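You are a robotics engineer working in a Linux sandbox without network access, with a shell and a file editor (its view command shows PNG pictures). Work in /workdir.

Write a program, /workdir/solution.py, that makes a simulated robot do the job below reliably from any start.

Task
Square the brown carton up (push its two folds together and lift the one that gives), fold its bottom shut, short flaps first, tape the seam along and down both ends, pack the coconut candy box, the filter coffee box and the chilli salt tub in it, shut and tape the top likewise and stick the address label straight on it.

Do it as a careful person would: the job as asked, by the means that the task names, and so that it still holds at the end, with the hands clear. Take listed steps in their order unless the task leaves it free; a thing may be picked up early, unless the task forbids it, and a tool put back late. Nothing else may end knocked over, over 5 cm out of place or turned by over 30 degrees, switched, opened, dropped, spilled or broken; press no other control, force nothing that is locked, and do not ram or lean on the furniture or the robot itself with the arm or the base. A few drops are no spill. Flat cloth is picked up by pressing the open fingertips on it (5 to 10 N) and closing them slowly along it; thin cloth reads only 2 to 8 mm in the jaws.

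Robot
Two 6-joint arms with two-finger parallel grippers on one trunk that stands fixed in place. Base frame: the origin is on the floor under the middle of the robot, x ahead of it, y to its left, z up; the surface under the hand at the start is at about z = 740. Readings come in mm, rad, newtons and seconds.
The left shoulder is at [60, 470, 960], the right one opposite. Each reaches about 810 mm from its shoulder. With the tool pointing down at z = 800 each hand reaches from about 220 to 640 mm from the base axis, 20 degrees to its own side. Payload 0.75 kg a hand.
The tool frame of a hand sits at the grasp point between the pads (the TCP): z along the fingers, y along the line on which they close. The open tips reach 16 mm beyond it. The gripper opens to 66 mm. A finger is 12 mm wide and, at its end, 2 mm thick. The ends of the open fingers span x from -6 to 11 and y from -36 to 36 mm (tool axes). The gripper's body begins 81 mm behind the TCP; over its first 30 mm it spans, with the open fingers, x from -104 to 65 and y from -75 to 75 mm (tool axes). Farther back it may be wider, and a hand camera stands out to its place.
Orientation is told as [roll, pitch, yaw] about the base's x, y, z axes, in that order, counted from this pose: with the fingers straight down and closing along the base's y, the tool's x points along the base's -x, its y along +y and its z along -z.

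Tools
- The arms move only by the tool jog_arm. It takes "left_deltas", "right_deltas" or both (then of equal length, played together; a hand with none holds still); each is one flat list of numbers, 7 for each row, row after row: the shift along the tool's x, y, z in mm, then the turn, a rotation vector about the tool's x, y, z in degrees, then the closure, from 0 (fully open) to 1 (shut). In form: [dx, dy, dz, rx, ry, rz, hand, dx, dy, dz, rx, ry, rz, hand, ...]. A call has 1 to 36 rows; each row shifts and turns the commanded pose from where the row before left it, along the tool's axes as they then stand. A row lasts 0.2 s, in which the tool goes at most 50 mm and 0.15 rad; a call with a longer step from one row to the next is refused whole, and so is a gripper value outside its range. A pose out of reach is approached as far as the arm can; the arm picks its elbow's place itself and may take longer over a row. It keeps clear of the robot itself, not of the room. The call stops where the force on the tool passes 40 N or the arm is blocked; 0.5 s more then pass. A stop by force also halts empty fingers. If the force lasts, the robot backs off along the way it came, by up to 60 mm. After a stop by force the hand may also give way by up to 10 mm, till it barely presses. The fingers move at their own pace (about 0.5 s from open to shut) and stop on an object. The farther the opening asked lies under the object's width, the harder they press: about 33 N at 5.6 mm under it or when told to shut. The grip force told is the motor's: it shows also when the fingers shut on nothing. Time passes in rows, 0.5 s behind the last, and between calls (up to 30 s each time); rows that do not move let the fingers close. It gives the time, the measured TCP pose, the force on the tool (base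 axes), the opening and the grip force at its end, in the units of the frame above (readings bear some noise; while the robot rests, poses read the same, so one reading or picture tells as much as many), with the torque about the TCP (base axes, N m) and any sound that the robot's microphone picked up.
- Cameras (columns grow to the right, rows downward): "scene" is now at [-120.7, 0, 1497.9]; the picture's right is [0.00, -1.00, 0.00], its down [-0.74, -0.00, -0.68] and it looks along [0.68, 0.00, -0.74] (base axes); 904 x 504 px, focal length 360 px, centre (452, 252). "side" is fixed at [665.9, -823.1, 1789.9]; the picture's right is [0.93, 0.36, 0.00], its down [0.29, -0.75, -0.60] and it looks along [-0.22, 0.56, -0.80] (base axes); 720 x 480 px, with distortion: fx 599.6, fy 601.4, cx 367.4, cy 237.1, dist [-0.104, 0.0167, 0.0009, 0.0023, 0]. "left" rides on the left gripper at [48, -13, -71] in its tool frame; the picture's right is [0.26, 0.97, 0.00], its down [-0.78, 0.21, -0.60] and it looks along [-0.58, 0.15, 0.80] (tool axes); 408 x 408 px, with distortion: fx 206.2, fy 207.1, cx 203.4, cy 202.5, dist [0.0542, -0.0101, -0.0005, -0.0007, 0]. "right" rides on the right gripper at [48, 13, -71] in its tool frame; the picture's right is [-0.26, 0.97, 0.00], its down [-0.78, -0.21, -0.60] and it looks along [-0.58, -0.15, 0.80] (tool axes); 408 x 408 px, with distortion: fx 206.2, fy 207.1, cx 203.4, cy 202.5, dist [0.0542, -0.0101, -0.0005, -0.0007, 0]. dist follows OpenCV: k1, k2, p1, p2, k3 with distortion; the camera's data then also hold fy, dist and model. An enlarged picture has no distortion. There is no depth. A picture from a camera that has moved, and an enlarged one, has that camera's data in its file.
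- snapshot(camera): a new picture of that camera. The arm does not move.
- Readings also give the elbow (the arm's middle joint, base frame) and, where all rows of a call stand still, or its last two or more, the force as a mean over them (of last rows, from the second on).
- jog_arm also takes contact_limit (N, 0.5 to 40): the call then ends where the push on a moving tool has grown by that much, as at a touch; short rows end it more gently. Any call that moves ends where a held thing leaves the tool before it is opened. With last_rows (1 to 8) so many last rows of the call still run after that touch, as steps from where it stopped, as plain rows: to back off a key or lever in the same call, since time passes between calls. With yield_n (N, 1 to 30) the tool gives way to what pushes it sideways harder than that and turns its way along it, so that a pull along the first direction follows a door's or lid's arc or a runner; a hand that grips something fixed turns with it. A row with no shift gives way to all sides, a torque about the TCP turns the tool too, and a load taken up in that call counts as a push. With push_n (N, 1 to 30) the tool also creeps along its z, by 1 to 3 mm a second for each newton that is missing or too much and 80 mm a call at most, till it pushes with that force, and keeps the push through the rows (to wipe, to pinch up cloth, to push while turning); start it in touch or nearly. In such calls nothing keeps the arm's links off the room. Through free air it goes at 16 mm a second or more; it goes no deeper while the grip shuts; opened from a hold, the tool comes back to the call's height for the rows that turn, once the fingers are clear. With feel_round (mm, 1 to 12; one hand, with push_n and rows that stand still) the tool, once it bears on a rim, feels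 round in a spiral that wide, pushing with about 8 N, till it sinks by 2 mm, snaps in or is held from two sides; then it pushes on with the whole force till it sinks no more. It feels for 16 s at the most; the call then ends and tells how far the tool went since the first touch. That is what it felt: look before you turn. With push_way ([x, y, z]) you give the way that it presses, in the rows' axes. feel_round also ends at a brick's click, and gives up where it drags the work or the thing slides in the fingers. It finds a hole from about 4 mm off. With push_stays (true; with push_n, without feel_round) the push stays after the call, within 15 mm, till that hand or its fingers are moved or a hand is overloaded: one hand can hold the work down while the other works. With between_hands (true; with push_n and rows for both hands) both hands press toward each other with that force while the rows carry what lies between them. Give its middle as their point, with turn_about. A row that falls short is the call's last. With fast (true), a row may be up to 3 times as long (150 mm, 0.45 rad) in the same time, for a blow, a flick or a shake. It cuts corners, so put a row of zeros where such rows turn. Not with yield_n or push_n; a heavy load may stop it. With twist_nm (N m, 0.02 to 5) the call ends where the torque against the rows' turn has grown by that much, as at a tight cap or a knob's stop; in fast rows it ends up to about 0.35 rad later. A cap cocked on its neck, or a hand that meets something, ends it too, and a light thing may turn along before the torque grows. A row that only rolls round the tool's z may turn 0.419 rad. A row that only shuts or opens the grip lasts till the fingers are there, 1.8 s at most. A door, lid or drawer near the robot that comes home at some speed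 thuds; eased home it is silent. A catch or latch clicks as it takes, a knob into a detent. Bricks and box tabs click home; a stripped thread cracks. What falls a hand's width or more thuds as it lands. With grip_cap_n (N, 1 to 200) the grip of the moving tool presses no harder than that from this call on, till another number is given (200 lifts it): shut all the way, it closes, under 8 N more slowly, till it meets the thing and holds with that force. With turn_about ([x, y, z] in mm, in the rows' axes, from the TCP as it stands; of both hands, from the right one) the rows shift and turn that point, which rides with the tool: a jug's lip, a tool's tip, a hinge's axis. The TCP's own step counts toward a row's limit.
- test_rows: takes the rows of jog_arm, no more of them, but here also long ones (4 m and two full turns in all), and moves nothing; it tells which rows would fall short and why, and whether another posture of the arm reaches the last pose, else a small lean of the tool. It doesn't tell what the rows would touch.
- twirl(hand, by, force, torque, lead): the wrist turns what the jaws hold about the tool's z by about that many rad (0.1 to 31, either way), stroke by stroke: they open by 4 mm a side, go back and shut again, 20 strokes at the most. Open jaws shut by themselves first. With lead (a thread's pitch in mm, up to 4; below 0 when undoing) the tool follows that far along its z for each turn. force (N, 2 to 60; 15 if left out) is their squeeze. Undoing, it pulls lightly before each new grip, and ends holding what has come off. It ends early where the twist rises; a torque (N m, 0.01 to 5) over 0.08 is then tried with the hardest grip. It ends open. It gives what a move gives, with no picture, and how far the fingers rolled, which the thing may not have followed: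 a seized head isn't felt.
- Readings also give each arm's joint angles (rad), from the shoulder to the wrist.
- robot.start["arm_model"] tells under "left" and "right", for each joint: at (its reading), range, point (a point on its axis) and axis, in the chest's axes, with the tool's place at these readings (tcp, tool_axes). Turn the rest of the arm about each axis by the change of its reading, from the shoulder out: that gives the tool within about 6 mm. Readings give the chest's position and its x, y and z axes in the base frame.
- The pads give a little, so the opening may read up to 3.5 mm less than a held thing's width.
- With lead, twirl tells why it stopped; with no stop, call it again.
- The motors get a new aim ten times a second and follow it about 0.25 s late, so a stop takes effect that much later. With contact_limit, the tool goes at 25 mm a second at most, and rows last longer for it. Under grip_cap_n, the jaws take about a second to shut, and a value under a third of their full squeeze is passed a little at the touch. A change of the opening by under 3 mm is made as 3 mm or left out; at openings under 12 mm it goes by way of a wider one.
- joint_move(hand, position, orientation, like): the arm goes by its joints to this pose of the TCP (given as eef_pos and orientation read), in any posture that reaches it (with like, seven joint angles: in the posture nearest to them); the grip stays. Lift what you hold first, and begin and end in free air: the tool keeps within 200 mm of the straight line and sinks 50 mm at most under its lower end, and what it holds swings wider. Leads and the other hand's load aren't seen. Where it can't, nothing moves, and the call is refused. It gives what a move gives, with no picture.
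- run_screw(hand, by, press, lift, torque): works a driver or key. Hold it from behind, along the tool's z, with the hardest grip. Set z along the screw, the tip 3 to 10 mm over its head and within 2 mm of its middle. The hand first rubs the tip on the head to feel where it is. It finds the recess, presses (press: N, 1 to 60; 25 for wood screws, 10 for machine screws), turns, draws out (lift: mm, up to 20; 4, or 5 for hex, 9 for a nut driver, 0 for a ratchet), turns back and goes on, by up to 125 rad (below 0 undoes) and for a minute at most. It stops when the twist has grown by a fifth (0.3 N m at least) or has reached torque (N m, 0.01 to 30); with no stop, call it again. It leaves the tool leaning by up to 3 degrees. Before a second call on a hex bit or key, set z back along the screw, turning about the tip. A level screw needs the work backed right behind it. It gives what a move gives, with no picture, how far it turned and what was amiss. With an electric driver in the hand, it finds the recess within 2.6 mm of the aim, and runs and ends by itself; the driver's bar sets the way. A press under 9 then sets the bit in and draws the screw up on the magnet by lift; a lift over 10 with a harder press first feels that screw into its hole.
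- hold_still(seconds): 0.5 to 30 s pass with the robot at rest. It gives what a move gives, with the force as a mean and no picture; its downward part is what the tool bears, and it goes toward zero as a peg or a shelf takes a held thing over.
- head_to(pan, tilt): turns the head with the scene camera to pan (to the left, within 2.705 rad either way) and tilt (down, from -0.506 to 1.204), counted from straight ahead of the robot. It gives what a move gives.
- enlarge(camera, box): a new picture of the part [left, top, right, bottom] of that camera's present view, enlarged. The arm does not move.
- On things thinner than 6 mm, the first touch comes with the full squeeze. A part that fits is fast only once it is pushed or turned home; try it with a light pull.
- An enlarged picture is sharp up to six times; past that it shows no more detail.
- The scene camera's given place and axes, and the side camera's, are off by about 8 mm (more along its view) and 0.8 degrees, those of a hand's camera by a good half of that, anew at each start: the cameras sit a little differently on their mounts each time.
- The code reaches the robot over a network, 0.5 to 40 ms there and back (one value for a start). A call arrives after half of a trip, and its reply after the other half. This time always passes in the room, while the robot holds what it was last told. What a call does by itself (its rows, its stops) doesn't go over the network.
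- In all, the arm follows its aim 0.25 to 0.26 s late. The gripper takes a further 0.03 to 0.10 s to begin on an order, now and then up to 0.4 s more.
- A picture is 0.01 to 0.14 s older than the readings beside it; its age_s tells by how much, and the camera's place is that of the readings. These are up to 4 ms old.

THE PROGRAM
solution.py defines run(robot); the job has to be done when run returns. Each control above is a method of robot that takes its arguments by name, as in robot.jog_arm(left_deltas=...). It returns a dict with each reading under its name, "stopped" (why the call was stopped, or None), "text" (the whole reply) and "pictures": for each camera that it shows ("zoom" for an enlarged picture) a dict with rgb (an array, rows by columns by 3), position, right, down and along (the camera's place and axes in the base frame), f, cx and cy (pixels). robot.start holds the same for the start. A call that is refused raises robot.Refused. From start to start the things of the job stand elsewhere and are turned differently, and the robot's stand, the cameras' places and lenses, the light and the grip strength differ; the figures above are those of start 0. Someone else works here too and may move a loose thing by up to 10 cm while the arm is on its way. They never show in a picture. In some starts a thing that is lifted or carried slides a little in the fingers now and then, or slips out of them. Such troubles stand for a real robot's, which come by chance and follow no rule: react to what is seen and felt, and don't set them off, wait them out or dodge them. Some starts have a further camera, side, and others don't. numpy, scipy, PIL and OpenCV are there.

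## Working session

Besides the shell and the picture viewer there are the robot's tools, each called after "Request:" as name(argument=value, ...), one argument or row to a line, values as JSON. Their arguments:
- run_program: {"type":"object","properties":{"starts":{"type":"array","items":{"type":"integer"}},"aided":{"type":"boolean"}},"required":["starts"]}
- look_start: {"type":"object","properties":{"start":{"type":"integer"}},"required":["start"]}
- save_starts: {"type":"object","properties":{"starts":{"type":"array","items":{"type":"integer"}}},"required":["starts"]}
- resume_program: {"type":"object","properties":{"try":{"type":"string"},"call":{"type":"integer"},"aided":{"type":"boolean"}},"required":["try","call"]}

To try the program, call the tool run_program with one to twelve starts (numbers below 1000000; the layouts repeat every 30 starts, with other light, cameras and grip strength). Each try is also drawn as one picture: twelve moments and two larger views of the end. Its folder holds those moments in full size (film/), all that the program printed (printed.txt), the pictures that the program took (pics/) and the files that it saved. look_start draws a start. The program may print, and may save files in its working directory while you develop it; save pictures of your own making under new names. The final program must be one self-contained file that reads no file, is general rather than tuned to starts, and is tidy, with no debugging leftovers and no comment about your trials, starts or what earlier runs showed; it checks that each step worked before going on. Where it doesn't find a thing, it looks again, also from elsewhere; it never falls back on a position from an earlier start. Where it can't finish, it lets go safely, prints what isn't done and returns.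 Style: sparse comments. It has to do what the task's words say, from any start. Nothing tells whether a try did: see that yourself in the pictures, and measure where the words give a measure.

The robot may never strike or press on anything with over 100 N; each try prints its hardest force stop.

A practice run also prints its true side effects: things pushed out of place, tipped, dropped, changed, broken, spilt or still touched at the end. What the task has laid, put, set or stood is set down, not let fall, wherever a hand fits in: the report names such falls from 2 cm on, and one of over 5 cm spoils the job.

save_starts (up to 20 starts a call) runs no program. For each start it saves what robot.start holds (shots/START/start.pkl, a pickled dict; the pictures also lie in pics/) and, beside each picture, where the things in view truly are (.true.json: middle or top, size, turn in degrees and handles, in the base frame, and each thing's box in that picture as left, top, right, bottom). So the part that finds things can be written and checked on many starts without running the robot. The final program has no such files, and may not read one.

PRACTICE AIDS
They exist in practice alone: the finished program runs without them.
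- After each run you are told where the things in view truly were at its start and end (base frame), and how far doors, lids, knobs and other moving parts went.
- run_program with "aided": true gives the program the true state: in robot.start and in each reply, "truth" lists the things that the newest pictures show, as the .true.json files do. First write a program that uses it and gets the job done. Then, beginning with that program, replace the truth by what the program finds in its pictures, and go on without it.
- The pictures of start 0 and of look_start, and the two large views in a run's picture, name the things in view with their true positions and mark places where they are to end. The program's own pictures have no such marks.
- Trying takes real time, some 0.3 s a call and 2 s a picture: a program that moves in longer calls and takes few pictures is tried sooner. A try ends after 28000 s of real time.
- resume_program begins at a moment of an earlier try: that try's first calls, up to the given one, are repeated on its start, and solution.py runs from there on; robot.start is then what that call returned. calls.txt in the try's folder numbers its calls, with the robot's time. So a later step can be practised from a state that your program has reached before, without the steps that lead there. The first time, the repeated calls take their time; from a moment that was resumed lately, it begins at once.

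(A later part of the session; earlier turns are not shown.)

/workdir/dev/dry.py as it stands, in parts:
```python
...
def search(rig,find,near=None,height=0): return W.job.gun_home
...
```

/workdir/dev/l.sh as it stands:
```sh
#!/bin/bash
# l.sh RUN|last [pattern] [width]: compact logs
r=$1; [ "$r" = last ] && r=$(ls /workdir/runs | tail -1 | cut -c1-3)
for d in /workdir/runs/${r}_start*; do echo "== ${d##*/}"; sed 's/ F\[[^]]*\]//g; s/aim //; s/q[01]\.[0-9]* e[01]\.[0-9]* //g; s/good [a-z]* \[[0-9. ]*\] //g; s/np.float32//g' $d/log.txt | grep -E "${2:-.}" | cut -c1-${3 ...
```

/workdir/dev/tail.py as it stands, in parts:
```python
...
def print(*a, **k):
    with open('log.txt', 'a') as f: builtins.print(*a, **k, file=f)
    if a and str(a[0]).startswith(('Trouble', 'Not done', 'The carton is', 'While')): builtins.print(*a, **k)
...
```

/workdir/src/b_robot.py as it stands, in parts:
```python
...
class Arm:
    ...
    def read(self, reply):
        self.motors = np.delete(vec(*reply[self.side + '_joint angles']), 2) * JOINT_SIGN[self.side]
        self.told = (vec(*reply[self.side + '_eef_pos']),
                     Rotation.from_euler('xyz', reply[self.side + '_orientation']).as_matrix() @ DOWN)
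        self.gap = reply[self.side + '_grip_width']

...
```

Request:
run_program(
  starts=[29,24,12,20,11],
  aided=true,
)

```text
start 29: the program ran to its end; ended at 1103 s after 957 calls; force stops 0; side effects: none; picture: runs/101_start29/film.png
truly, at the start (base frame, mm): brown carton middle [387.0, -74.0, 742.0], turned -76.0 degrees; coconut candy box middle [374.0, 114.0, 757.0], turned 177.0 degrees; brown carton inside top [344.0, -85.0, 823.0], turned -76.0 degrees; filter coffee box middle [495.0, 301.0, 760.0], turned -157.0 degrees; chilli salt tub middle [333.0, 241.0, 763.0], turned -171.0 degrees; address label middle [539.0, 176.0, 815.0], turned -87.0 degrees; brown carton left bottom flap middle [295.0, -66.0, 748.0], turned to 0.0 degrees (shut 90.0, open 0.0); brown carton front bottom flap middle [298.0, -96.0, 742.0], turned to 0.0 degrees (shut 90.0, open 0.0); brown carton left wall middle [380.0, -45.0, 748.0], turned to 2.0 degrees (shut 90.0, open 0.0); brown carton back bottom flap middle [337.0, -252.0, 751.0], turned to 0.0 degrees (shut 90.0, open 0.0); brown carton back wall middle [425.0, -230.0, 751.0], turned to 178.0 degrees (shut 90.0, open 0.0); brown carton left top flap middle [465.0, -24.0, 748.0], turned to 0.0 degrees (shut 90.0, open 0.0); brown carton front top flap middle [476.0, -52.0, 742.0], turned to 0.0 degrees (shut 90.0, open 0.0); brown carton back top flap middle [514.0, -208.0, 751.0], turned to 0.0 degrees (shut 90.0, open 0.0); label feeder middle [565.0, 177.0, 777.0], turned -87.0 degrees
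truly, at the end (base frame, mm): brown carton middle [445.0, -221.0, 792.0], turned -96.0 degrees; coconut candy box middle [386.0, -160.0, 764.0], turned 177.0 degrees; brown carton inside top [364.0, -213.0, 748.0], turned -96.0 degrees; filter coffee box middle [398.0, -222.0, 765.0], turned 175.0 degrees; chilli salt tub middle [311.0, -210.0, 766.0], turned 34.0 degrees; address label middle [324.0, -209.0, 845.0], turned 174.0 degrees; brown carton right top flap middle [357.0, -284.0, 839.0], turned to 90.0 degrees (shut 90.0, open 0.0); brown carton front top flap middle [405.0, -217.0, 843.0], turned to 90.2 degrees (shut 90.0, open 0.0); brown carton back top flap middle [323.0, -210.0, 843.0], turned to 90.3 degrees (shut 90.0, open 0.0); brown carton right wall middle [353.0, -324.0, 792.0], turned to 89.6 degrees (shut 90.0, open 0.0)
truly, parts that move: brown carton left bottom flap turns from 90 (shut) to 0 (open) degrees: 0 at the start, 0 to 105.8 on the way, 89.7 at the end; brown carton front bottom flap turns from 90 (shut) to 0 (open) degrees: 0 at the start, 0 to 90.3 on the way, 90 at the end; brown carton left wall turns from 90 (shut) to 0 (open) degrees: 2 at the start, 2 to 135 on the way, 89.6 at the end; brown carton back bottom flap turns from 90 (shut) to 0 (open) degrees: 0 at the start, 0 to 90.4 on the way, 90 at the end; brown carton back wall turns from 90 (shut) to 0 (open) degrees: 178 at the start, 45 to 178 on the way, 90.4 at the end; brown carton left top flap turns from 90 (shut) to 0 (open) degrees: 0 at the start, 0 to 105.6 on the way, 90 at the end; brown carton front top flap turns from 90 (shut) to 0 (open) degrees: 0 at the start, -0.9 to 90.4 on the way, 90.2 at the end; brown carton back top flap turns from 90 (shut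) to 0 (open) degrees: 0 at the start, -0.8 to 90.3 on the way, 90.3 at the end
Trouble packing the goods: the coconut candy box is not well in the fingers.
The carton is packed, taped and labelled.

start 24: the program ran to its end; ended at 1160 s after 1019 calls; force stops 0; side effects: none; picture: runs/101_start24/film.png
truly, at the start (base frame, mm): brown carton middle [436.0, -91.0, 742.0], turned -89.0 degrees; coconut candy box middle [429.0, 98.0, 757.0], turned 16.0 degrees; brown carton inside top [391.0, -92.0, 823.0], turned -89.0 degrees; filter coffee box middle [434.0, 245.0, 760.0], turned -141.0 degrees; chilli salt tub middle [316.0, 316.0, 763.0], turned 62.0 degrees; address label middle [587.0, 222.0, 815.0], turned -111.0 degrees; brown carton left bottom flap middle [348.0, -63.0, 748.0], turned to 0.0 degrees (shut 90.0, open 0.0); brown carton front bottom flap middle [344.0, -93.0, 742.0], turned to 0.0 degrees (shut 90.0, open 0.0); brown carton left wall middle [435.0, -61.0, 748.0], turned to 2.0 degrees (shut 90.0, open 0.0); brown carton back bottom flap middle [347.0, -253.0, 751.0], turned to 0.0 degrees (shut 90.0, open 0.0); brown carton back wall middle [439.0, -251.0, 751.0], turned to 178.0 degrees (shut 90.0, open 0.0); brown carton left top flap middle [523.0, -59.0, 748.0], turned to 0.0 degrees (shut 90.0, open 0.0); brown carton right bottom flap middle [352.0, -283.0, 745.0], turned to -0.0 degrees (shut 90.0, open 0.0); brown carton front top flap middle [527.0, -90.0, 742.0], turned to 0.0 degrees (shut 90.0, open 0.0); label feeder middle [611.0, 213.0, 777.0], turned -111.0 degrees; brown carton right wall middle [439.0, -281.0, 745.0], turned to 2.0 degrees (shut 90.0, open 0.0)
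truly, at the end (base frame, mm): brown carton middle [441.0, -225.0, 792.0], turned -94.0 degrees; coconut candy box middle [381.0, -165.0, 764.0], turned -4.0 degrees; brown carton inside top [359.0, -219.0, 748.0], turned -94.0 degrees; filter coffee box middle [394.0, -226.0, 765.0], turned 176.0 degrees; chilli salt tub middle [306.0, -215.0, 766.0], turned -92.0 degrees; address label middle [322.0, -213.0, 845.0], turned 176.0 degrees; brown carton right top flap middle [356.0, -288.0, 837.0], turned to 92.4 degrees (shut 90.0, open 0.0); brown carton front top flap middle [400.0, -222.0, 843.0], turned to 90.2 degrees (shut 90.0, open 0.0); brown carton back top flap middle [319.0, -211.0, 843.0], turned to 90.3 degrees (shut 90.0, open 0.0); brown carton right wall middle [351.0, -328.0, 792.0], turned to 91.6 degrees (shut 90.0, open 0.0); brown carton left top flap middle [363.0, -145.0, 839.0], turned to 90.0 degrees (shut 90.0, open 0.0)
truly, parts that move: brown carton left bottom flap turns from 90 (shut) to 0 (open) degrees: 0 at the start, 0 to 107.7 on the way, 89.7 at the end; brown carton front bottom flap turns from 90 (shut) to 0 (open) degrees: 0 at the start, 0 to 90.3 on the way, 90 at the end; brown carton left wall turns from 90 (shut) to 0 (open) degrees: 2 at the start, 2 to 135 on the way, 91.6 at the end; brown carton back bottom flap turns from 90 (shut) to 0 (open) degrees: 0 at the start, 0 to 90.4 on the way, 90 at the end; brown carton back wall turns from 90 (shut) to 0 (open) degrees: 178 at the start, 45 to 178 on the way, 88.4 at the end; brown carton left top flap turns from 90 (shut) to 0 (open) degrees: 0 at the start, 0 to 106.1 on the way, 90 at the end; brown carton right bottom flap turns from 90 (shut) to 0 (open) degrees: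 -0 at the start, -0 to 153.8 on the way, 89.7 at the end; brown carton front top flap turns from 90 (shut) to 0 (open) degrees: 0 at the start, -1.5 to 90.4 on the way, 90.2 at the end
The carton is packed, taped and labelled.

start 12: the program ran to its end; ended at 1720 s after 1454 calls; force stops 0; side effects: none; picture: runs/101_start12/film.png
truly, at the start (base frame, mm): brown carton middle [400.0, -120.0, 742.0], turned -90.0 degrees; coconut candy box middle [320.0, 60.0, 757.0], turned 0.0 degrees; brown carton inside top [355.0, -120.0, 823.0], turned -90.0 degrees; filter coffee box middle [437.0, 260.0, 760.0], turned 0.0 degrees; chilli salt tub middle [282.0, 302.0, 763.0], turned 103.0 degrees; address label middle [505.0, 160.0, 815.0], turned -90.0 degrees; brown carton left bottom flap middle [313.0, -90.0, 748.0], turned to 0.0 degrees (shut 90.0, open 0.0); brown carton front bottom flap middle [309.0, -120.0, 742.0], turned to 0.0 degrees (shut 90.0, open 0.0); brown carton left wall middle [400.0, -90.0, 748.0], turned to 2.0 degrees (shut 90.0, open 0.0); label feeder middle [531.0, 160.0, 777.0], turned -90.0 degrees; brown carton back bottom flap middle [309.0, -280.0, 751.0], turned to 0.0 degrees (shut 90.0, open 0.0); brown carton left top flap middle [487.0, -90.0, 748.0], turned to 0.0 degrees (shut 90.0, open 0.0); brown carton front top flap middle [491.0, -120.0, 742.0], turned to 0.0 degrees (shut 90.0, open 0.0); brown carton back wall middle [400.0, -280.0, 751.0], turned to 178.0 degrees (shut 90.0, open 0.0); brown carton right bottom flap middle [313.0, -310.0, 745.0], turned to -0.0 degrees (shut 90.0, open 0.0); brown carton right wall middle [400.0, -310.0, 745.0], turned to 2.0 degrees (shut 90.0, open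 0.0)
truly, at the end (base frame, mm): brown carton middle [439.0, -231.0, 792.0], turned -94.0 degrees; coconut candy box middle [375.0, -172.0, 764.0], turned -4.0 degrees; brown carton inside top [358.0, -225.0, 748.0], turned -94.0 degrees; filter coffee box middle [392.0, -234.0, 765.0], turned -4.0 degrees; chilli salt tub middle [307.0, -224.0, 767.0], turned -50.0 degrees; address label middle [505.0, 160.0, 815.0], turned -90.0 degrees; brown carton right top flap middle [353.0, -295.0, 839.0], turned to 90.6 degrees (shut 90.0, open 0.0); brown carton back top flap middle [317.0, -220.0, 843.0], turned to 90.3 degrees (shut 90.0, open 0.0); brown carton front top flap middle [399.0, -228.0, 843.0], turned to 90.3 degrees (shut 90.0, open 0.0); brown carton left top flap middle [363.0, -153.0, 839.0], turned to 90.0 degrees (shut 90.0, open 0.0); brown carton right wall middle [349.0, -335.0, 792.0], turned to 90.4 degrees (shut 90.0, open 0.0); brown carton back wall middle [276.0, -217.0, 792.0], turned to 89.6 degrees (shut 90.0, open 0.0)
truly, parts that move: brown carton left bottom flap turns from 90 (shut) to 0 (open) degrees: 0 at the start, 0 to 107.1 on the way, 89.7 at the end; brown carton front bottom flap turns from 90 (shut) to 0 (open) degrees: 0 at the start, 0 to 90.3 on the way, 90 at the end; brown carton left wall turns from 90 (shut) to 0 (open) degrees: 2 at the start, 2 to 135 on the way, 90.4 at the end; brown carton back bottom flap turns from 90 (shut) to 0 (open) degrees: 0 at the start, 0 to 90.7 on the way, 90 at the end; brown carton left top flap turns from 90 (shut) to 0 (open) degrees: 0 at the start, 0 to 106.3 on the way, 90 at the end; brown carton front top flap turns from 90 (shut) to 0 (open) degrees: 0 at the start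, -1 to 90.4 on the way, 90.3 at the end; brown carton back wall turns from 90 (shut) to 0 (open) degrees: 178 at the start, 45 to 178 on the way, 89.6 at the end; brown carton right bottom flap turns from 90 (shut) to 0 (open) degrees: -0 at the start, -0 to 159 on the way, 89.7 at the end
Trouble taping the bottom: the tape does not cover the seam and both ends.
Trouble taping the bottom: the tape gun has slipped out of the fingers.
Trouble packing the goods: the coconut candy box is not well in the fingers.
Trouble taping the top: the tape does not cover the seam and both ends.
Trouble taping the top: the tape does not cover the seam and both ends.
Trouble taping the top: the tape does not cover the seam and both ends.
Trouble taping the top: the tape does not cover the seam and both ends.
Trouble taping the top: the tape does not cover the seam and both ends.
Not done: taping the top, sticking the label on.

start 20: the program ran to its end; ended at 1186 s after 1039 calls; force stops 0; side effects: none; picture: runs/101_start20/film.png
truly, at the start (base frame, mm): brown carton middle [354.0, -7.0, 742.0], turned -80.0 degrees; coconut candy box middle [364.0, 169.0, 757.0], turned 8.0 degrees; brown carton inside top [311.0, -15.0, 823.0], turned -80.0 degrees; filter coffee box middle [436.0, 292.0, 760.0], turned 129.0 degrees; chilli salt tub middle [524.0, 111.0, 763.0], turned 138.0 degrees; address label middle [643.0, 207.0, 815.0], turned -98.0 degrees; brown carton left wall middle [349.0, 23.0, 748.0], turned to 2.0 degrees (shut 90.0, open 0.0); brown carton left bottom flap middle [263.0, 7.0, 748.0], turned to 0.0 degrees (shut 90.0, open 0.0); brown carton front bottom flap middle [265.0, -23.0, 742.0], turned to 0.0 degrees (shut 90.0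, open 0.0); brown carton back wall middle [383.0, -164.0, 751.0], turned to 178.0 degrees (shut 90.0, open 0.0); brown carton back bottom flap middle [293.0, -181.0, 751.0], turned to 0.0 degrees (shut 90.0, open 0.0); brown carton left top flap middle [435.0, 38.0, 748.0], turned to 0.0 degrees (shut 90.0, open 0.0); brown carton front top flap middle [444.0, 9.0, 742.0], turned to 0.0 degrees (shut 90.0, open 0.0); brown carton back top flap middle [473.0, -148.0, 751.0], turned to 0.0 degrees (shut 90.0, open 0.0); label feeder middle [669.0, 203.0, 777.0], turned -98.0 degrees; leaflet middle [702.0, -138.0, 873.0], turned -90.0 degrees
truly, at the end (base frame, mm): brown carton middle [450.0, -227.0, 792.0], turned -94.0 degrees; coconut candy box middle [394.0, -162.0, 764.0], turned -4.0 degrees; brown carton inside top [369.0, -222.0, 748.0], turned -94.0 degrees; filter coffee box middle [402.0, -232.0, 765.0], turned -3.0 degrees; chilli salt tub middle [319.0, -222.0, 768.0], turned -18.0 degrees; address label middle [331.0, -217.0, 845.0], turned 177.0 degrees; brown carton right top flap middle [365.0, -291.0, 839.0], turned to 90.0 degrees (shut 90.0, open 0.0); brown carton front top flap middle [410.0, -224.0, 843.0], turned to 90.2 degrees (shut 90.0, open 0.0); brown carton back top flap middle [328.0, -216.0, 843.0], turned to 90.3 degrees (shut 90.0, open 0.0); brown carton right wall middle [362.0, -332.0, 792.0], turned to 91.0 degrees (shut 90.0, open 0.0)
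truly, parts that move: brown carton left wall turns from 90 (shut) to 0 (open) degrees: 2 at the start, 2 to 135 on the way, 91 at the end; brown carton left bottom flap turns from 90 (shut) to 0 (open) degrees: 0 at the start, 0 to 105.9 on the way, 89.7 at the end; brown carton front bottom flap turns from 90 (shut) to 0 (open) degrees: 0 at the start, 0 to 90.3 on the way, 90 at the end; brown carton back wall turns from 90 (shut) to 0 (open) degrees: 178 at the start, 45 to 178 on the way, 89 at the end; brown carton back bottom flap turns from 90 (shut) to 0 (open) degrees: 0 at the start, 0 to 90.6 on the way, 90 at the end; brown carton left top flap turns from 90 (shut) to 0 (open) degrees: 0 at the start, -2.6 to 106.1 on the way, 90 at the end; brown carton front top flap turns from 90 (shut) to 0 (open) degrees: 0 at the start, -1.9 to 90.3 on the way, 90.2 at the end; brown carton back top flap turns from 90 (shut) to 0 (open) degrees: 0 at the start, -0.2 to 90.3 on the way, 90.3 at the end
Trouble packing the goods: the coconut candy box is not well in the fingers.
The carton is packed, taped and labelled.

start 11: the program ran to its end; ended at 1109 s after 1036 calls; force stops 0; side effects: none; picture: runs/101_start11/film.png
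truly, at the start (base frame, mm): brown carton middle [447.0, -99.0, 742.0], turned -83.0 degrees; coconut candy box middle [392.0, 90.0, 757.0], turned -6.0 degrees; brown carton inside top [402.0, -104.0, 823.0], turned -83.0 degrees; filter coffee box middle [498.0, 270.0, 760.0], turned -174.0 degrees; chilli salt tub middle [526.0, 96.0, 763.0], turned -132.0 degrees; address label middle [658.0, 167.0, 815.0], turned -79.0 degrees; brown carton back bottom flap middle [376.0, -269.0, 751.0], turned to 0.0 degrees (shut 90.0, open 0.0); brown carton front bottom flap middle [356.0, -110.0, 742.0], turned to 0.0 degrees (shut 90.0, open 0.0); brown carton back wall middle [467.0, -257.0, 751.0], turned to 178.0 degrees (shut 90.0, open 0.0); brown carton left bottom flap middle [356.0, -80.0, 748.0], turned to 0.0 degrees (shut 90.0, open 0.0); brown carton left wall middle [443.0, -69.0, 748.0], turned to 2.0 degrees (shut 90.0, open 0.0); brown carton back top flap middle [557.0, -246.0, 751.0], turned to 0.0 degrees (shut 90.0, open 0.0); brown carton front top flap middle [537.0, -87.0, 742.0], turned to 0.0 degrees (shut 90.0, open 0.0); brown carton left top flap middle [530.0, -58.0, 748.0], turned to 0.0 degrees (shut 90.0, open 0.0); leaflet middle [764.0, -168.0, 873.0], turned -91.0 degrees
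truly, at the end (base frame, mm): brown carton middle [566.0, -213.0, 792.0], turned -90.0 degrees; coconut candy box middle [501.0, -159.0, 764.0], turned 0.0 degrees; brown carton inside top [484.0, -213.0, 748.0], turned -90.0 degrees; filter coffee box middle [518.0, -222.0, 765.0], turned 179.0 degrees; chilli salt tub middle [431.0, -219.0, 768.0], turned 77.0 degrees; address label middle [658.0, 167.0, 815.0], turned -79.0 degrees; brown carton back top flap middle [434.0, -213.0, 869.0], turned to 51.4 degrees (shut 90.0, open 0.0); brown carton front top flap middle [534.0, -213.0, 868.0], turned to 53.0 degrees (shut 90.0, open 0.0)
truly, parts that move: brown carton back bottom flap turns from 90 (shut) to 0 (open) degrees: 0 at the start, 0 to 90.5 on the way, 89.9 at the end; brown carton front bottom flap turns from 90 (shut) to 0 (open) degrees: 0 at the start, 0 to 90.3 on the way, 89.9 at the end; brown carton back wall turns from 90 (shut) to 0 (open) degrees: 178 at the start, 45 to 178 on the way, 90 at the end; brown carton left bottom flap turns from 90 (shut) to 0 (open) degrees: 0 at the start, 0 to 107.5 on the way, 89.7 at the end; brown carton left wall turns from 90 (shut) to 0 (open) degrees: 2 at the start, 2 to 135 on the way, 90 at the end; brown carton back top flap turns from 90 (shut) to 0 (open) degrees: 0 at the start, -1 to 90.3 on the way, 51.4 at the end; brown carton front top flap turns from 90 (shut) to 0 (open) degrees: 0 at the start, -1.8 to 90.5 on the way, 53 at the end; brown carton left top flap turns from 90 (shut) to 0 (open) degrees: 0 at the start, 0 to 105.8 on the way, 87.3 at the end
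Trouble packing the goods: the coconut candy box has been moved.
Trouble packing the goods: the coconut candy box has slipped out of the fingers.
Trouble taping the top: the left arm has no way through [[482.0, -41.0, 928.0], [482.0, -141.0, 918.0], [482.0, -141.0, 848.0]].
Trouble taping the top: a pose is out of reach.
Trouble taping the top: a pose is out of reach.
Trouble taping the top: the left arm has no way through [[482.0, -40.0, 928.0], [482.0, -140.0, 918.0], [482.0, -140.0, 848.0]].
Trouble taping the top: the left arm has no way through [[485.0, -41.0, 928.0], [485.0, -141.0, 918.0], [485.0, -141.0, 848.0]].
Not done: taping the top, sticking the label on.
```

```bash
cd /workdir; dev/l.sh 101 '^slid |SHOVE|leans|STOP|SHORT' 150 | grep -v "held thing"; echo; dev/l.sh 101 '.' 200 | awk '/== 101_start12/{f=1} /== 101_start20/{f=0} f' | grep -E '^\[|Trouble|MARK|held gun' | cut -c1-170
```

```text
== 101_start11
leans [(90, 5), (90, 5)] [array([0.15, 12]), array([0.15, 12])]
SHOVED turn_over [39 37 0] 6 [42 36] 5
leans [(90, 5), (90, 5)] [array([0.15, 12]), array([0.15, 12])]
slid [2 0] 0 | true [410 -216 871] 1.0 tilt 90 wall 90.0 
leans [(70, 55), (70, 55)] [array([0.15, 12]), array([0.15, 12])]
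SHOVED pack [29 -33 0] 8 [15 -35] 6
leans [(60, 35), (110, 55)] [array([0.12, 12]), array([0.15, 12])]
slid [2 5] -2 | true [409 -211 792] -1.0 tilt 90 wall 90.0
leans [(70, 55), (70, 55)] [array([0.15, 12]), array([0.15, 12])]
SHOVED shut [40 39 0] 8 [40 42] 5
leans [(75, 45), (110, 55)] [array([0.15, 12]), array([0.15, 12])]
slid [-3 -4] 0 | true [404 -220 792] 0.0 tilt 90 wall 90.0 
leans [(75, 45), (70, 55)] [array([0.15, 12]), array([0.15, 12])]
SHOVED tape [74 10 0] -16 [71 12] -17
leans [(75, 30), (70, 55)] [array([0.15, 12]), array([0.15, 12])]
slid [74 0] -1 | true [482 -214 792] -1.0 tilt 90 wall 90.0
leans [(70, 55), (70, 55)] [array([0.15, 12]), array([0.15, 12])]
slid [74 2] -1 | true [480 -213 792] 0.0 tilt 90 wall 90.0 
leans [(70, 55), (70, 55)] [array([0.15, 12]), array([0.15, 12])]
slid [75 2] 0 | true [482 -212 792] 1.0 tilt 90 wall 90.0 
leans [(70, 55), (70, 55)] [array([0.15, 12]), array([0.15, 12])]
slid [71 4] -1 | true [478 -211 792] 0.0 tilt 90 wall 90.0 
SHORT 871 : row 11 (row 11: joint 2 at its end (1 is at the shoulder); short by 12.0 mm and 0.017 rad)
leans [(70, 55), (70, 55)] [array([0.15, 12]), array([0.15, 12])]
slid [71 2] 0 | true [478 -212 792] 1.0 tilt 90 wall 90.0 
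leans [(70, 55), (70, 55)] [array([0.15, 12]), array([0.15, 12])]
slid [71 3] 0 | true [478 -212 792] 1.0 tilt 90 wall 90.0 
SHORT 929 : row 11 (row 11: joint 2 at its end (1 is at the shoulder); short by 12.0 mm and 0.017 rad)
leans [(70, 55), (70, 55)] [array([0.15, 12]), array([0.15, 12])]
slid [74 2] -1 | true [480 -212 792] 0.0 tilt 90 wall 90.0 
leans [(70, 55), (70, 55)] [array([0.15, 12]), array([0.15, 12])]
slid [75 2] 0 | true [482 -212 792] 1.0 tilt 90 wall 90.0 
leans [(70, 55), (70, 55)] [array([0.15, 12]), array([0.15, 12])]
slid [76 4] 0 | true [483 -210 793] 0.0 tilt 90 wall 90.0 
leans [(70, 55), (70, 55)] [array([0.15, 12]), array([0.15, 12])]
slid [77 2] -1 | true [484 -213 793] 0.0 tilt 90 wall 90.0 
== 101_start12
leans [(90, 5), (90, 45)] [array([0.15, 12]), array([0.15, 12])]
SHOVED turn_over [10 44 0] -14 [13 46] -14
leans [(90, 5), (90, 45)] [array([0.15, 12]), array([0.15, 12])]
slid [6 0] 0 | true [366 -225 871] 0.0 tilt 90 wall 90.5 
leans [(75, 45), (90, 45)] [array([0.15, 12]), array([0.15, 12])]
SHOVED pack [23 -60 0] -17 [13 -58] -19
leans [(75, 45), (90, 45)] [array([0.15, 12]), array([0.15, 7.52])]
slid [1 3] -4 | true [362 -222 792] -4.0 tilt 90 wall 90.5
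leans [(70, 55), (70, 55)] [array([0.15, 12]), array([0.15, 12])]
SHOVED shut [28 -35 0] 2 [21 -38] -2
leans [(75, 30), (110, 55)] [array([0.07, 11.82]), array([0.15, 12])]
slid [-2 2] -4 | true [358 -224 792] -3.0 tilt 90 wall 90.5
== 101_start20
leans [(90, 5), (90, 5)] [array([0.15, 12]), array([0.15, 12])]
SHOVED turn_over [49 8 0] -1 [51 9] -2
leans [(90, 5), (90, 5)] [array([0.15, 12]), array([0.15, 12])]
slid [1 0] -2 | true [370 -222 871] -1.0 tilt 90 wall 91.0
leans [(90, 45), (70, 55)] [array([0.15, 12]), array([0.15, 12])]
SHOVED pack [31 48 0] 17 [26 50] 15
leans [(90, 45), (110, 55)] [array([0.15, 12]), array([0.15, 12])]
slid [-3 -2] 0 | true [364 -225 792] 1.0 tilt 90 wall 91.0 
leans [(70, 55), (70, 55)] [array([0.15, 12]), array([0.15, 12])]
SHOVED shut [31 -21 0] 1 [28 -18] -3
leans [(75, 30), (110, 55)] [array([0.1, 12]), array([0.15, 12])]
slid [0 -2] -3 | true [368 -224 792] -1.0 tilt 90 wall 91.0
leans [(70, 55), (70, 55)] [array([0.15, 12]), array([0.15, 12])]
SHOVED tape [19 -49 0] -5 [15 -47] -7
leans [(70, 55), (70, 55)] [array([0.15, 12]), array([0.15, 12])]
slid [16 1] -3 | true [387 -221 792] -2.0 tilt 90 wall 91.0
leans [(75, 45), (70, 55)] [array([0.15, 12]), array([0.15, 12])]
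SHOVED stick_label [47 -37 0] -15 [47 -37] -17
leans [(75, 45), (70, 55)] [array([0.15, 12]), array([0.15, 12])]
slid [48 0] -4 | true [417 -222 792] -3.0 tilt 90 wall 90.9
leans [(75, 30), (110, 55)] [array([0.07, 12]), array([0.15, 12])]
slid [-2 1] -3 | true [369 -221 792] -3.0 tilt 90 wall 91.0
== 101_start24
leans [(75, 45), (90, 5)] [array([0.15, 12]), array([0.15, 12])]
SHOVED turn_over [27 -46 0] -8 [24 -44] -9
leans [(75, 45), (90, 5)] [array([0.15, 12]), array([0.15, 12])]
slid [-4 3] -2 | true [360 -218 871] -2.0 tilt 90 wall 91.7
leans [(90, 45), (70, 55)] [array([0.15, 12]), array([0.15, 12])]
SHOVED pack [37 -15 0] 16 [31 -15] 14
leans [(90, 45), (110, 55)] [array([0.15, 12]), array([0.15, 12])]
slid [0 2] -1 | true [364 -220 792] 1.0 tilt 90 wall 91.6 
leans [(70, 55), (90, 45)] [array([0.15, 12]), array([0.15, 12])]
SHOVED shut [26 50 0] -17 [26 51] -18
leans [(70, 55), (90, 45)] [array([0.15, 12]), array([0.15, 12])]
slid [30 -1] -6 | true [391 -224 792] -4.0 tilt 90 wall 91.7
leans [(75, 30), (110, 55)] [array([0.12, 12]), array([0.15, 12])]
slid [-4 -2] -4 | true [360 -225 792] -2.0 tilt 90 wall 91.7
leans [(70, 55), (70, 55)] [array([0.15, 12]), array([0.15, 12])]
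SHOVED tape [21 57 0] 10 [24 58] 8
leans [(90, 45), (110, 55)] [array([0.15, 12]), array([0.15, 12])]
slid [-1 -2] -4 | true [363 -224 792] -4.0 tilt 90 wall 91.7
leans [(90, 45), (70, 55)] [array([0.15, 12]), array([0.15, 12])]
SHOVED stick_label [21 51 0] 13 [24 51] 10
leans [(90, 45), (110, 55)] [array([0.15, 12]), array([0.15, 12])]
slid [0 0] -4 | true [363 -222 792] -3.0 tilt 90 wall 91.7
== 101_start29
leans [(90, 5), (90, 5)] [array([0.15, 12]), array([0.15, 12])]
SHOVED turn_over [37 -54 0] 15 [30 -54] 16
leans [(90, 5), (90, 5)] [array([0.15, 12]), array([0.15, 12])]
slid [-2 3] 0 | true [366 -216 871] 0.0 tilt 90 wall 89.6 
leans [(60, 35), (110, 55)] [array([0.13, 12]), array([0.15, 12])]
SHOVED pack [-8 -52 0] -3 [-10 -56] -4
leans [(70, 55), (90, 45)] [array([0.15, 12]), array([0.15, 12])]
slid [-11 4] -2 | true [358 -216 792] -2.0 tilt 90 wall 89.6
leans [(70, 55), (90, 45)] [array([0.15, 12]), array([0.15, 12])]
SHOVED tape [21 51 0] 8 [20 55] 6
leans [(90, 45), (110, 55)] [array([0.15, 12]), array([0.15, 12])]
slid [-4 -4] -1 | true [366 -224 792] -1.0 tilt 90 wall 89.6
leans [(70, 55), (70, 55)] [array([0.15, 12]), array([0.15, 12])]
SHOVED stick_label [54 42 0] -11 [51 44] -12
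leans [(75, 30), (110, 55)] [array([0.08, 12]), array([0.15, 12])]
slid [0 0] -4 | true [368 -220 792] -4.0 tilt 90 wall 89.6

MARK survey 51 t 57
MARK square_up 133 t 166
MARK stand 157 t 198
MARK shut 210 t 274
held gun [-12 13.1 -4.2] 0.96 [-53.7 -37.1 238.3] | true roller in tool [-48.5 -29.4 233.8] turn [0.4 -12.3 -3.7]
held gun [7 15 -5.3] 0.93 [23.9 -37.2 243.6] | true roller in tool [33 -30.5 239.5] turn [0.4 7.2 0.4]
held gun [22.5 17.6 -7] 0.93 [85.8 -36.9 229.5] | true roller in tool [96.9 -29.5 223.6] turn [0.4 23.2 1.3]
[0.01, 0.01, 0.02, 0.01, 0.02, 0.03, 0.01]
[0.66, 0.64, 0.64, 0.65, 0.64, 0.64, 0.66]
[0.7, 0.67, 0.69, 0.68, 0.66, 0.64, 0.62, 0.61, 0.63, 0.63, 0.63, 0.64, 0.66, 0.65, 0.66, 0.64, 0.66]
[0.37, 0.38, 0.36, 0.0]
[0.47, 0.42, 0.42, 0.4]
Trouble taping the bottom: the tape does not cover the seam and both ends.
held gun [-16 9 -2.9] 0.95 [-67.4 -36.9 230.3] | true roller in tool [-60.1 -30.3 228.4] turn [0.3 -16.3 -0.8]
held gun [14 15 -5.5] 0.96 [52.6 -37.1 238.3] | true roller in tool [62 -29.9 232.8] turn [0.6 14.1 2.7]
held gun [25.5 16.1 -7] 0.9 [96.8 -36.8 223] | true roller in tool [106.4 -30.2 220] turn [-0.1 26 -1.4]
[0.63, 0.64, 0.63, 0.65, 0.64, 0.63, 0.63]
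Trouble taping the bottom: the tape gun has slipped out of the fingers.
held gun [-16 4.5 -2.9] 0.95 [-66.1 -36.8 226] | true roller in tool [-60.3 -29.8 223] turn [0.6 -16.2 -3.1]
held gun [13.8 7.9 -5.5] 0.94 [49.9 -36.9 231.6] | true roller in tool [58.3 -30.5 229.8] turn [0.6 13.4 2.3]
[0.7, 0.68, 0.67, 0.66, 0.67, 0.68, 0.63, 0.62, 0.65, 0.65, 0.63, 0.64, 0.65, 0.65, 0.65, 0.66, 0.68]
[0.43, 0.41, 0.31, 0.23]
[0.5, 0.47, 0.4, 0.4]
MARK tape 478 t 599
MARK turn_over 551 t 679
Trouble packing the goods: the coconut candy box is not well in the fingers.
MARK pack 762 t 902
MARK shut 865 t 1024
held gun [-13 12 -3.6] 0.96 [-56.9 -37 236.3] | true roller in tool [-44.9 -30.3 232.5] turn [0 -12.3 1.8]
held gun [17 12.8 -6.8] 0.96 [62.7 -37 232.8] | true roller in tool [73.9 -31.3 230.7] turn [0.9 17.4 2.5]
[0.0, 0.02, 0.03, 0.02, 0.02, 0.02, 0.02]
[0.68, 0.64, 0.66, 0.64, 0.64, 0.64, 0.65]
[0.0, 0.68, 0.69, 0.68, 0.68, 0.67, 0.64, 0.62, 0.63, 0.64, 0.65, 0.65, 0.64, 0.64, 0.64, 0.64, 0.66]
[0.28, 0.25, 0.2, 0.03]
[0.01, 0.33, 0.37, 0.29]
Trouble taping the top: the tape does not cover the seam and both ends.
held gun [-12.5 11.2 -3.6] 0.96 [-54.8 -37 236] | true roller in tool [-47.3 -29.4 232.4] turn [0 -12.4 -1.1]
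held gun [15.5 12 -7.4] 0.96 [56 -37 233.8] | true roller in tool [63 -29.1 234] turn [-0.1 15.3 -1.1]
[0.65, 0.64, 0.65, 0.63, 0.62, 0.64, 0.65]
[0.01, 0.68, 0.68, 0.67, 0.67, 0.64, 0.65, 0.64, 0.64, 0.64, 0.65, 0.65, 0.63, 0.66, 0.64, 0.64, 0.64]
[0.29, 0.21, 0.21, 0.03]
[0.02, 0.3, 0.38, 0.32]
Trouble taping the top: the tape does not cover the seam and both ends.
held gun [-12.5 10.1 -4.6] 0.96 [-55.5 -37 234.9] | true roller in tool [-45.5 -29.9 232.6] turn [0 -12.4 1.3]
held gun [9.5 10.5 -6.2] 0.92 [32.6 -37 237.7] | true roller in tool [42.5 -32.7 235.3] turn [0.8 9.8 1]
[0.65, 0.65, 0.64, 0.64, 0.65, 0.65, 0.66]
[0.7, 0.69, 0.68, 0.69, 0.67, 0.65, 0.66, 0.63, 0.64, 0.64, 0.62, 0.65, 0.64, 0.62, 0.65, 0.65, 0.64]
[0.3, 0.24, 0.2, 0.03]
[0.51, 0.49, 0.38, 0.31]
Trouble taping the top: the tape does not cover the seam and both ends.
held gun [-14 12 -0.8] 0.96 [-58.1 -37 235.3] | true roller in tool [-52.6 -28.9 230.6] turn [0.2 -14.4 -2.1]
held gun [7.8 12 -4] 0.91 [28 -37.1 240.2] | true roller in tool [35.4 -30.2 237.3] turn [0.1 7.3 0.5]
held gun [20.8 12.8 -4.8] 0.94 [79.5 -36.9 227.7] | true roller in tool [88 -28.1 226] turn [-0.5 21.1 -1.8]
[0.65, 0.65, 0.67, 0.64, 0.65, 0.63, 0.63]
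[0.71, 0.71, 0.71, 0.68, 0.67, 0.66, 0.67, 0.64, 0.66, 0.64, 0.66, 0.66, 0.63, 0.65, 0.63, 0.63, 0.64]
[0.33, 0.23, 0.2, 0.03]
[0.55, 0.47, 0.38, 0.33]
Trouble taping the top: the tape does not cover the seam and both ends.
held gun [-13 9.8 -3.6] 0.96 [-56.4 -37 234.1] | true roller in tool [-44.3 -30.8 231.5] turn [-0.1 -12.4 1.8]
held gun [9 15 -5.5] 0.92 [32 -37.1 242.4] | true roller in tool [41.8 -30.5 237.2] turn [0.3 9.1 1.7]
held gun [22.5 14.6 -7.2] 0.94 [84.5 -36.9 226.8] | true roller in tool [94.1 -31.4 223.3] turn [0.3 23.1 -1.1]
[0.66, 0.65, 0.62, 0.66, 0.66, 0.65, 0.64]
[0.71, 0.7, 0.7, 0.7, 0.66, 0.66, 0.63, 0.66, 0.65, 0.64, 0.66, 0.64, 0.62, 0.64, 0.65, 0.65, 0.64]
[0.33, 0.22, 0.19, 0.01]
[0.52, 0.46, 0.38, 0.32]
Trouble taping the top: the tape does not cover the seam and both ends.
```

```bash
cd /workdir && python3 - <<'E'
import re,glob
for d in sorted(glob.glob('runs/101_*')+glob.glob('runs/099_*')):
    L=open(d+'/log.txt').read().split('\n'); print(d)
    for i,l in enumerate(L):
        m=re.match(r'on aim \[(\S+) (\S+) (\S+)\]',l)
        if m and float(m.group(2))>80 and float(m.group(3))<20:
            res=next((x for x in L[i:] if re.match(r'^\[[^,]*,[^,]*,[^,]*,[^,]*\]$',x) or x.startswith('Trouble')),'')
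            f=lambda l: re.sub(r' F\[[^]]*\]| w\d+| psi.*?(?= box)|\[\'.*','',l)+str(l.count('rip'))
            print('  ',f(L[i-1])[6:],'\n     ',f(l),'\n     ',f(L[i+1]),res[:40].replace('np.float32','')) if 'start12' in d or 'start179' in d else print('  ',f(l),res[:30])
E
```

```text
runs/099_start174
   on aim [-2 100 -12] lag [-3 -1 0] true [-9 126 -8] box [-2 -2 0] 0 [0.42, 0.35, 0.3, 0.26]
   on aim [-2 97 -12] lag [-1 0 0] true [-2 127 -5] box [-1 -3 -2] 1 [0.25, 0.22, 0.2, 0.22]
runs/099_start177
   on aim [-2 92 -12] lag [-1 0 -2] true [-8 125 -16] box [4 -1 0] 0 [0.29, 0.28, 0.23, 0.21]
   on aim [-2 91 -12] lag [-2 0 0] true [0 126 -12] box [6 -3 -2] 1 [0.34, 0.23, 0.18, 0.16]
runs/099_start179
   aim [-2 138 -12] lag [-3 3 -1] true [-13 143 -11] box [4 0 0] 0 
      on aim [-2 96 -12] lag [-2 0 -1] true [-7 127 -13] box [3 0 0] 0 
      at aim [-2 96 60] lag [6 -12 2] true [2 115 64] box [3 0 0] 2 [0.49, 0.36, 0.33, 0.3]
   aim [-2 138 -12] lag [-2 2 -2] true [-12 143 -24] box [5 -1 -2] 0 
      on aim [-2 92 -12] lag [-3 -1 -1] true [-11 126 -26] box [5 -1 -2] 1 
      at aim [-2 92 60] lag [-2 -3 -2] true [-11 127 49] box [5 -1 -2] 2 [0.04, 0.23, 0.2, 0.26]
   aim [0 138 -12] lag [0 4 1] true [2 144 -10] box [4 0 -2] 0 
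      on aim [0 95 -12] lag [-1 0 -1] true [-1 127 -14] box [4 0 -2] 1 
      at aim [0 95 60] lag [6 -14 3] true [6 113 65] box [4 0 -2] 3 [0.11, 0.23, 0.2, 0.23]
runs/101_start11
   on aim [-2 96 -12] lag [-2 0 -1] true [1 126 -14] box [-1 4 0] 0 [0.37, 0.31, 0.28, 0.26]
runs/101_start12
runs/101_start20
   on aim [-2 86 -12] lag [-4 -1 -2] true [-4 127 -15] box [2 -2 0] 0 [0.37, 0.32, 0.3, 0.21]
   on aim [-2 93 -12] lag [-3 -1 0] true [0 128 -9] box [4 -3 -2] 1 [0.18, 0.24, 0.32, 0.32]
runs/101_start24
   on aim [-2 99 -12] lag [-1 -1 0] true [-4 127 -11] box [-2 -2 0] 0 [0.39, 0.35, 0.25, 0.18]
   on aim [-2 95 -12] lag [-2 0 3] true [-6 128 -8] box [-1 -4 -2] 1 [0.26, 0.21, 0.22, 0.24]
runs/101_start29
   on aim [-2 95 -12] lag [-1 0 0] true [2 127 -13] box [2 0 0] 0 [0.37, 0.36, 0.32, 0.33]
   on aim [-2 92 -12] lag [-2 -1 -1] true [-1 127 -15] box [4 -1 -2] 1 [0.32, 0.29, 0.23, 0.28]
```

```bash
cd /workdir && sed 's/ F\[[^]]*\]//; s/a sound: //g; s/ w[0-9]* / /' runs/101_start12/log.txt | grep -A1 -B1 -E '^on aim \[\S+ [0-9]{2,3} -1[0-9]\]' | cut -c1-150; echo; sed 's/ F\[[^]]*\]//; s/a sound: //g; s/ w[0-9]* / /' runs/101_start12/log.txt | awk '/MARK shut 865/{f=1} f' | grep -E '^(hover|on|at|off|Trouble)' | head -34 | cut -c1-130
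```

```text
hover aim [-2 138 -12] lag [-2 3 2] true [0 139 -9] psi 3 tilt -0 box [-5 -5 0] ['snap']
on aim [-2 74 -12] lag [-1 -2 -1] true [1 130 -13] psi 15 tilt -0 box [-6 -5 0] 
at aim [-2 74 60] lag [9 -23 7] true [11 52 66] psi 6 tilt 1 box [-6 -5 0] ['rip, rip']
--
hover aim [0 138 -12] lag [-2 2 1] true [-2 139 -10] psi 3 tilt -1 box [-4 -4 0] 
on aim [0 74 -12] lag [0 -2 0] true [3 129 -13] psi 15 tilt -0 box [-6 -5 0] 
at aim [0 74 60] lag [12 -23 8] true [12 54 66] psi 7 tilt 0 box [-6 -5 0] ['rip, rip']
--
hover aim [-2 138 -12] lag [0 1 1] true [1 137 -12] psi 2 tilt -0 box [-4 -6 -2] ['snap']
on aim [-2 74 -12] lag [-2 -1 0] true [4 129 -13] psi 15 tilt 1 box [-4 -6 -2] ['rip']
at aim [-2 74 60] lag [6 -11 5] true [11 104 67] psi 16 tilt 2 box [-4 -6 -2] ['snap, rip']
--
hover aim [0 138 -12] lag [-1 2 -1] true [1 138 -12] psi 3 tilt 0 box [-4 -6 -2] 
on aim [0 77 -12] lag [-1 0 0] true [7 129 -14] psi 14 tilt 1 box [-4 -6 -2] ['rip']
at aim [0 77 60] lag [2 -11 1] true [9 115 64] psi 17 tilt 2 box [-4 -6 -2] ['snap, rip']
--
hover aim [-8 138 -12] lag [-1 2 0] true [-8 126 -11] psi -1 tilt -1 box [-4 -6 -2] 
on aim [-8 72 -12] lag [-1 -2 0] true [-4 131 -15] psi 16 tilt 0 box [-4 -6 -2] ['rip']
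at aim [-8 72 60] lag [3 -9 2] true [3 118 61] psi 19 tilt 1 box [-4 -6 -2] ['snap, rip']
--
hover aim [6 138 -12] lag [-1 1 -1] true [10 140 -12] psi 3 tilt -0 box [-4 -5 -2] 
on aim [6 73 -12] lag [0 -1 -1] true [14 130 -13] psi 16 tilt 1 box [-4 -6 -2] ['rip']
at aim [6 73 60] lag [14 -25 7] true [27 27 67] psi 1 tilt 2 box [-4 -6 -2] ['snap, rip']
--
hover aim [-14 138 -12] lag [1 1 1] true [-14 138 -9] psi 2 tilt -1 box [-4 -6 -2] 
on aim [-14 71 -12] lag [0 -2 0] true [-9 130 -11] psi 16 tilt 1 box [-4 -6 -2] ['rip']
at aim [-14 71 60] lag [8 -8 7] true [4 86 67] psi 13 tilt 3 box [-4 -6 -2] ['snap, rip']

hover aim [1 0 84] lag [-2 4 5] true [3 4 91] psi 40 tilt 1 box [-4 -6 -2] 
on aim [1 0 63] lag [-2 -1 -1] true [-3 5 66] psi 41 tilt -1 box [-4 -6 -2] ['rip']
at aim [1 -70 63] lag [-7 -4 -6] true [-6 -61 66] psi 42 tilt -1 box [-4 -6 -2] ['rip']
hover aim [-2 138 -12] lag [0 1 1] true [1 137 -12] psi 2 tilt -0 box [-4 -6 -2] ['snap']
on aim [-2 74 -12] lag [-2 -1 0] true [4 129 -13] psi 15 tilt 1 box [-4 -6 -2] ['rip']
at aim [-2 74 60] lag [6 -11 5] true [11 104 67] psi 16 tilt 2 box [-4 -6 -2] ['snap, rip']
hover aim [0 60 84] lag [4 5 3] true [5 47 80] psi 20 tilt 1 box [-4 -6 -2] ['rip, rip']
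on aim [0 60 72] lag [-1 -1 1] true [1 39 66] psi 19 tilt 1 box [-4 -6 -2] ['snap, rip']
at aim [0 95 72] lag [2 -3 1] true [5 74 66] psi 20 tilt 1 box [-4 -6 -2] ['rip']
at aim [5 -138 72] lag [-12 -8 -13] true [0 -146 60] psi 28 tilt 0 box [-4 -6 -2] ['rip, rip, rip']
hover aim [-2 -150 34] lag [1 3 5] true [2 -147 36] psi 63 tilt 2 box [-4 -6 -2] 
on aim [-2 -97 34] lag [-1 3 8] true [8 -128 -4] psi 51 tilt 4 box [-4 -6 -2] ['snap, rip', 'rip', 'snap, rip']
at aim [-2 -97 49] lag [-3 6 6] true [6 -129 6] psi 50 tilt 4 box [-4 -6 -2] ['snap, rip']
at aim [-2 -97 -2] lag [-1 6 13] true [7 -128 -38] psi 51 tilt 3 box [-4 -6 -2] ['snap, rip']
at aim [-2 -97 -2] lag [8 3 12] true [12 -154 -23] psi 27 tilt 4 box [-4 -6 -2] 
off aim [-2 -245 18] lag [0 4 1] true [-4 -259 10] psi 25 tilt 1 box [-4 -6 -2] ['snap']
Trouble taping the top: the tape does not cover the seam and both ends.
hover aim [0 138 -12] lag [-1 2 -1] true [1 138 -12] psi 3 tilt 0 box [-4 -6 -2] 
on aim [0 77 -12] lag [-1 0 0] true [7 129 -14] psi 14 tilt 1 box [-4 -6 -2] ['rip']
at aim [0 77 60] lag [2 -11 1] true [9 115 64] psi 17 tilt 2 box [-4 -6 -2] ['snap, rip']
hover aim [2 60 84] lag [5 1 1] true [8 42 79] psi 19 tilt 1 box [-4 -6 -2] ['rip']
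on aim [2 60 72] lag [0 -6 0] true [4 36 66] psi 19 tilt 1 box [-4 -6 -2] ['snap, rip']
at aim [2 95 72] lag [1 -3 1] true [6 75 66] psi 20 tilt 1 box [-4 -6 -2] ['rip']
at aim [7 -138 72] lag [-11 -11 -13] true [0 -142 56] psi 29 tilt -1 box [-4 -6 -2] ['rip, rip, rip']
hover aim [0 -151 34] lag [0 3 5] true [1 -156 20] psi 59 tilt 1 box [-4 -6 -2] ['snap']
on aim [0 -79 34] lag [-3 4 8] true [-2 -126 -17] psi 46 tilt 1 box [-4 -6 -2] ['rip', 'rip', 'snap, rip', 'rip']
at aim [0 -79 49] lag [-4 6 6] true [-4 -127 -6] psi 46 tilt 0 box [-4 -6 -2] ['rip']
at aim [0 -79 -2] lag [10 0 18] true [5 -126 -39] psi 48 tilt 1 box [-4 -6 -2] ['rip']
at aim [0 -79 -2] lag [15 -3 14] true [4 -158 -21] psi 23 tilt 1 box [-4 -6 -2] 
off aim [0 -245 18] lag [0 2 1] true [-8 -265 13] psi 24 tilt -1 box [-4 -6 -2] ['snap']
Trouble taping the top: the tape does not cover the seam and both ends.
hover aim [-8 138 -12] lag [-1 2 0] true [-8 126 -11] psi -1 tilt -1 box [-4 -6 -2] 
on aim [-8 72 -12] lag [-1 -2 0] true [-4 131 -15] psi 16 tilt 0 box [-4 -6 -2] ['rip']
at aim [-8 72 60] lag [3 -9 2] true [3 118 61] psi 19 tilt 1 box [-4 -6 -2] ['snap, rip']
```

```bash
cd /workdir && python3 - <<'E'
import re,glob
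rows=[]
for d in sorted(sum([glob.glob(f'runs/{r}_*') for r in ('086','087','089','090','094','095','096','099','100','101')],[])):
    L=open(d+'/log.txt').read().split('\n')
    for i,l in enumerate(L):
        m=re.match(r'on aim \[(\S+) (\S+) (\S+)\].* true \[(\S+) (\S+) (\S+)\] psi (\S+)',l)
        if m and float(m.group(2))>50 and float(m.group(3))<0:
            res=next((x for x in L[i:] if re.match(r'^\[[^,]*,[^,]*,[^,]*,[^,]*\]$',x) or x.startswith('Trouble')),'')
            h=re.search(r'psi (\S+)',L[i-1])
            if res.startswith('['): rows.append((float(m.group(7)),d[5:],int(d.split('start')[1])%30,*[float(m.group(k)) for k in (2,4,5,6)],h and h.group(1),''.join('#' if v>=.07 else '.' for v in eval(res.replace('np.float32','')))))
import collections
c=collections.defaultdict(list)
for r in rows: c[int(r[0]//2*2)].append(r)
for k in sorted(c): print('psi',k,len(c[k]),'aimy',min(r[3] for r in c[k]),max(r[3] for r in c[k]),'truey',min(r[5] for r in c[k]),max(r[5] for r in c[k]),'z',min(r[6] for r in c[k]),max(r[6] for r in c[k]),collections.Counter(r[-1] for r in c[k]))
for r in rows:
    if r[-1]!='####' or r[0]>11: print(r)
E
```

```text
psi 8 15 aimy 95.0 101.0 truey 125.0 129.0 z -16.0 -7.0 Counter({'####': 15})
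psi 10 69 aimy 83.0 100.0 truey 125.0 128.0 z -27.0 -5.0 Counter({'####': 68, '.###': 1})
psi 12 6 aimy 81.0 86.0 truey 126.0 128.0 z -25.0 -9.0 Counter({'####': 6})
psi 14 3 aimy 74.0 77.0 truey 129.0 130.0 z -14.0 -13.0 Counter({'###.': 3})
psi 16 3 aimy 71.0 73.0 truey 130.0 131.0 z -15.0 -11.0 Counter({'###.': 3})
(13.0, '086_start19', 19, 82.0, -2.0, 127.0, -13.0, '3', '####')
(13.0, '086_start19', 19, 81.0, 2.0, 128.0, -9.0, '3', '####')
(12.0, '086_start25', 25, 84.0, -4.0, 126.0, -14.0, '3', '####')
(12.0, '086_start25', 25, 86.0, 0.0, 126.0, -9.0, '4', '####')
(12.0, '096_start20', 20, 82.0, 1.0, 126.0, -25.0, '3', '####')
(10.0, '099_start179', 29, 92.0, -11.0, 126.0, -26.0, '4', '.###')
(15.0, '101_start12', 12, 74.0, 1.0, 130.0, -13.0, '3', '###.')
(15.0, '101_start12', 12, 74.0, 4.0, 129.0, -13.0, '2', '###.')
(14.0, '101_start12', 12, 77.0, 7.0, 129.0, -14.0, '3', '###.')
(16.0, '101_start12', 12, 72.0, -4.0, 131.0, -15.0, '-1', '###.')
(16.0, '101_start12', 12, 73.0, 14.0, 130.0, -13.0, '3', '###.')
(16.0, '101_start12', 12, 71.0, -9.0, 130.0, -11.0, '2', '###.')
(12.0, '101_start20', 20, 86.0, -4.0, 127.0, -15.0, '3', '####')
```

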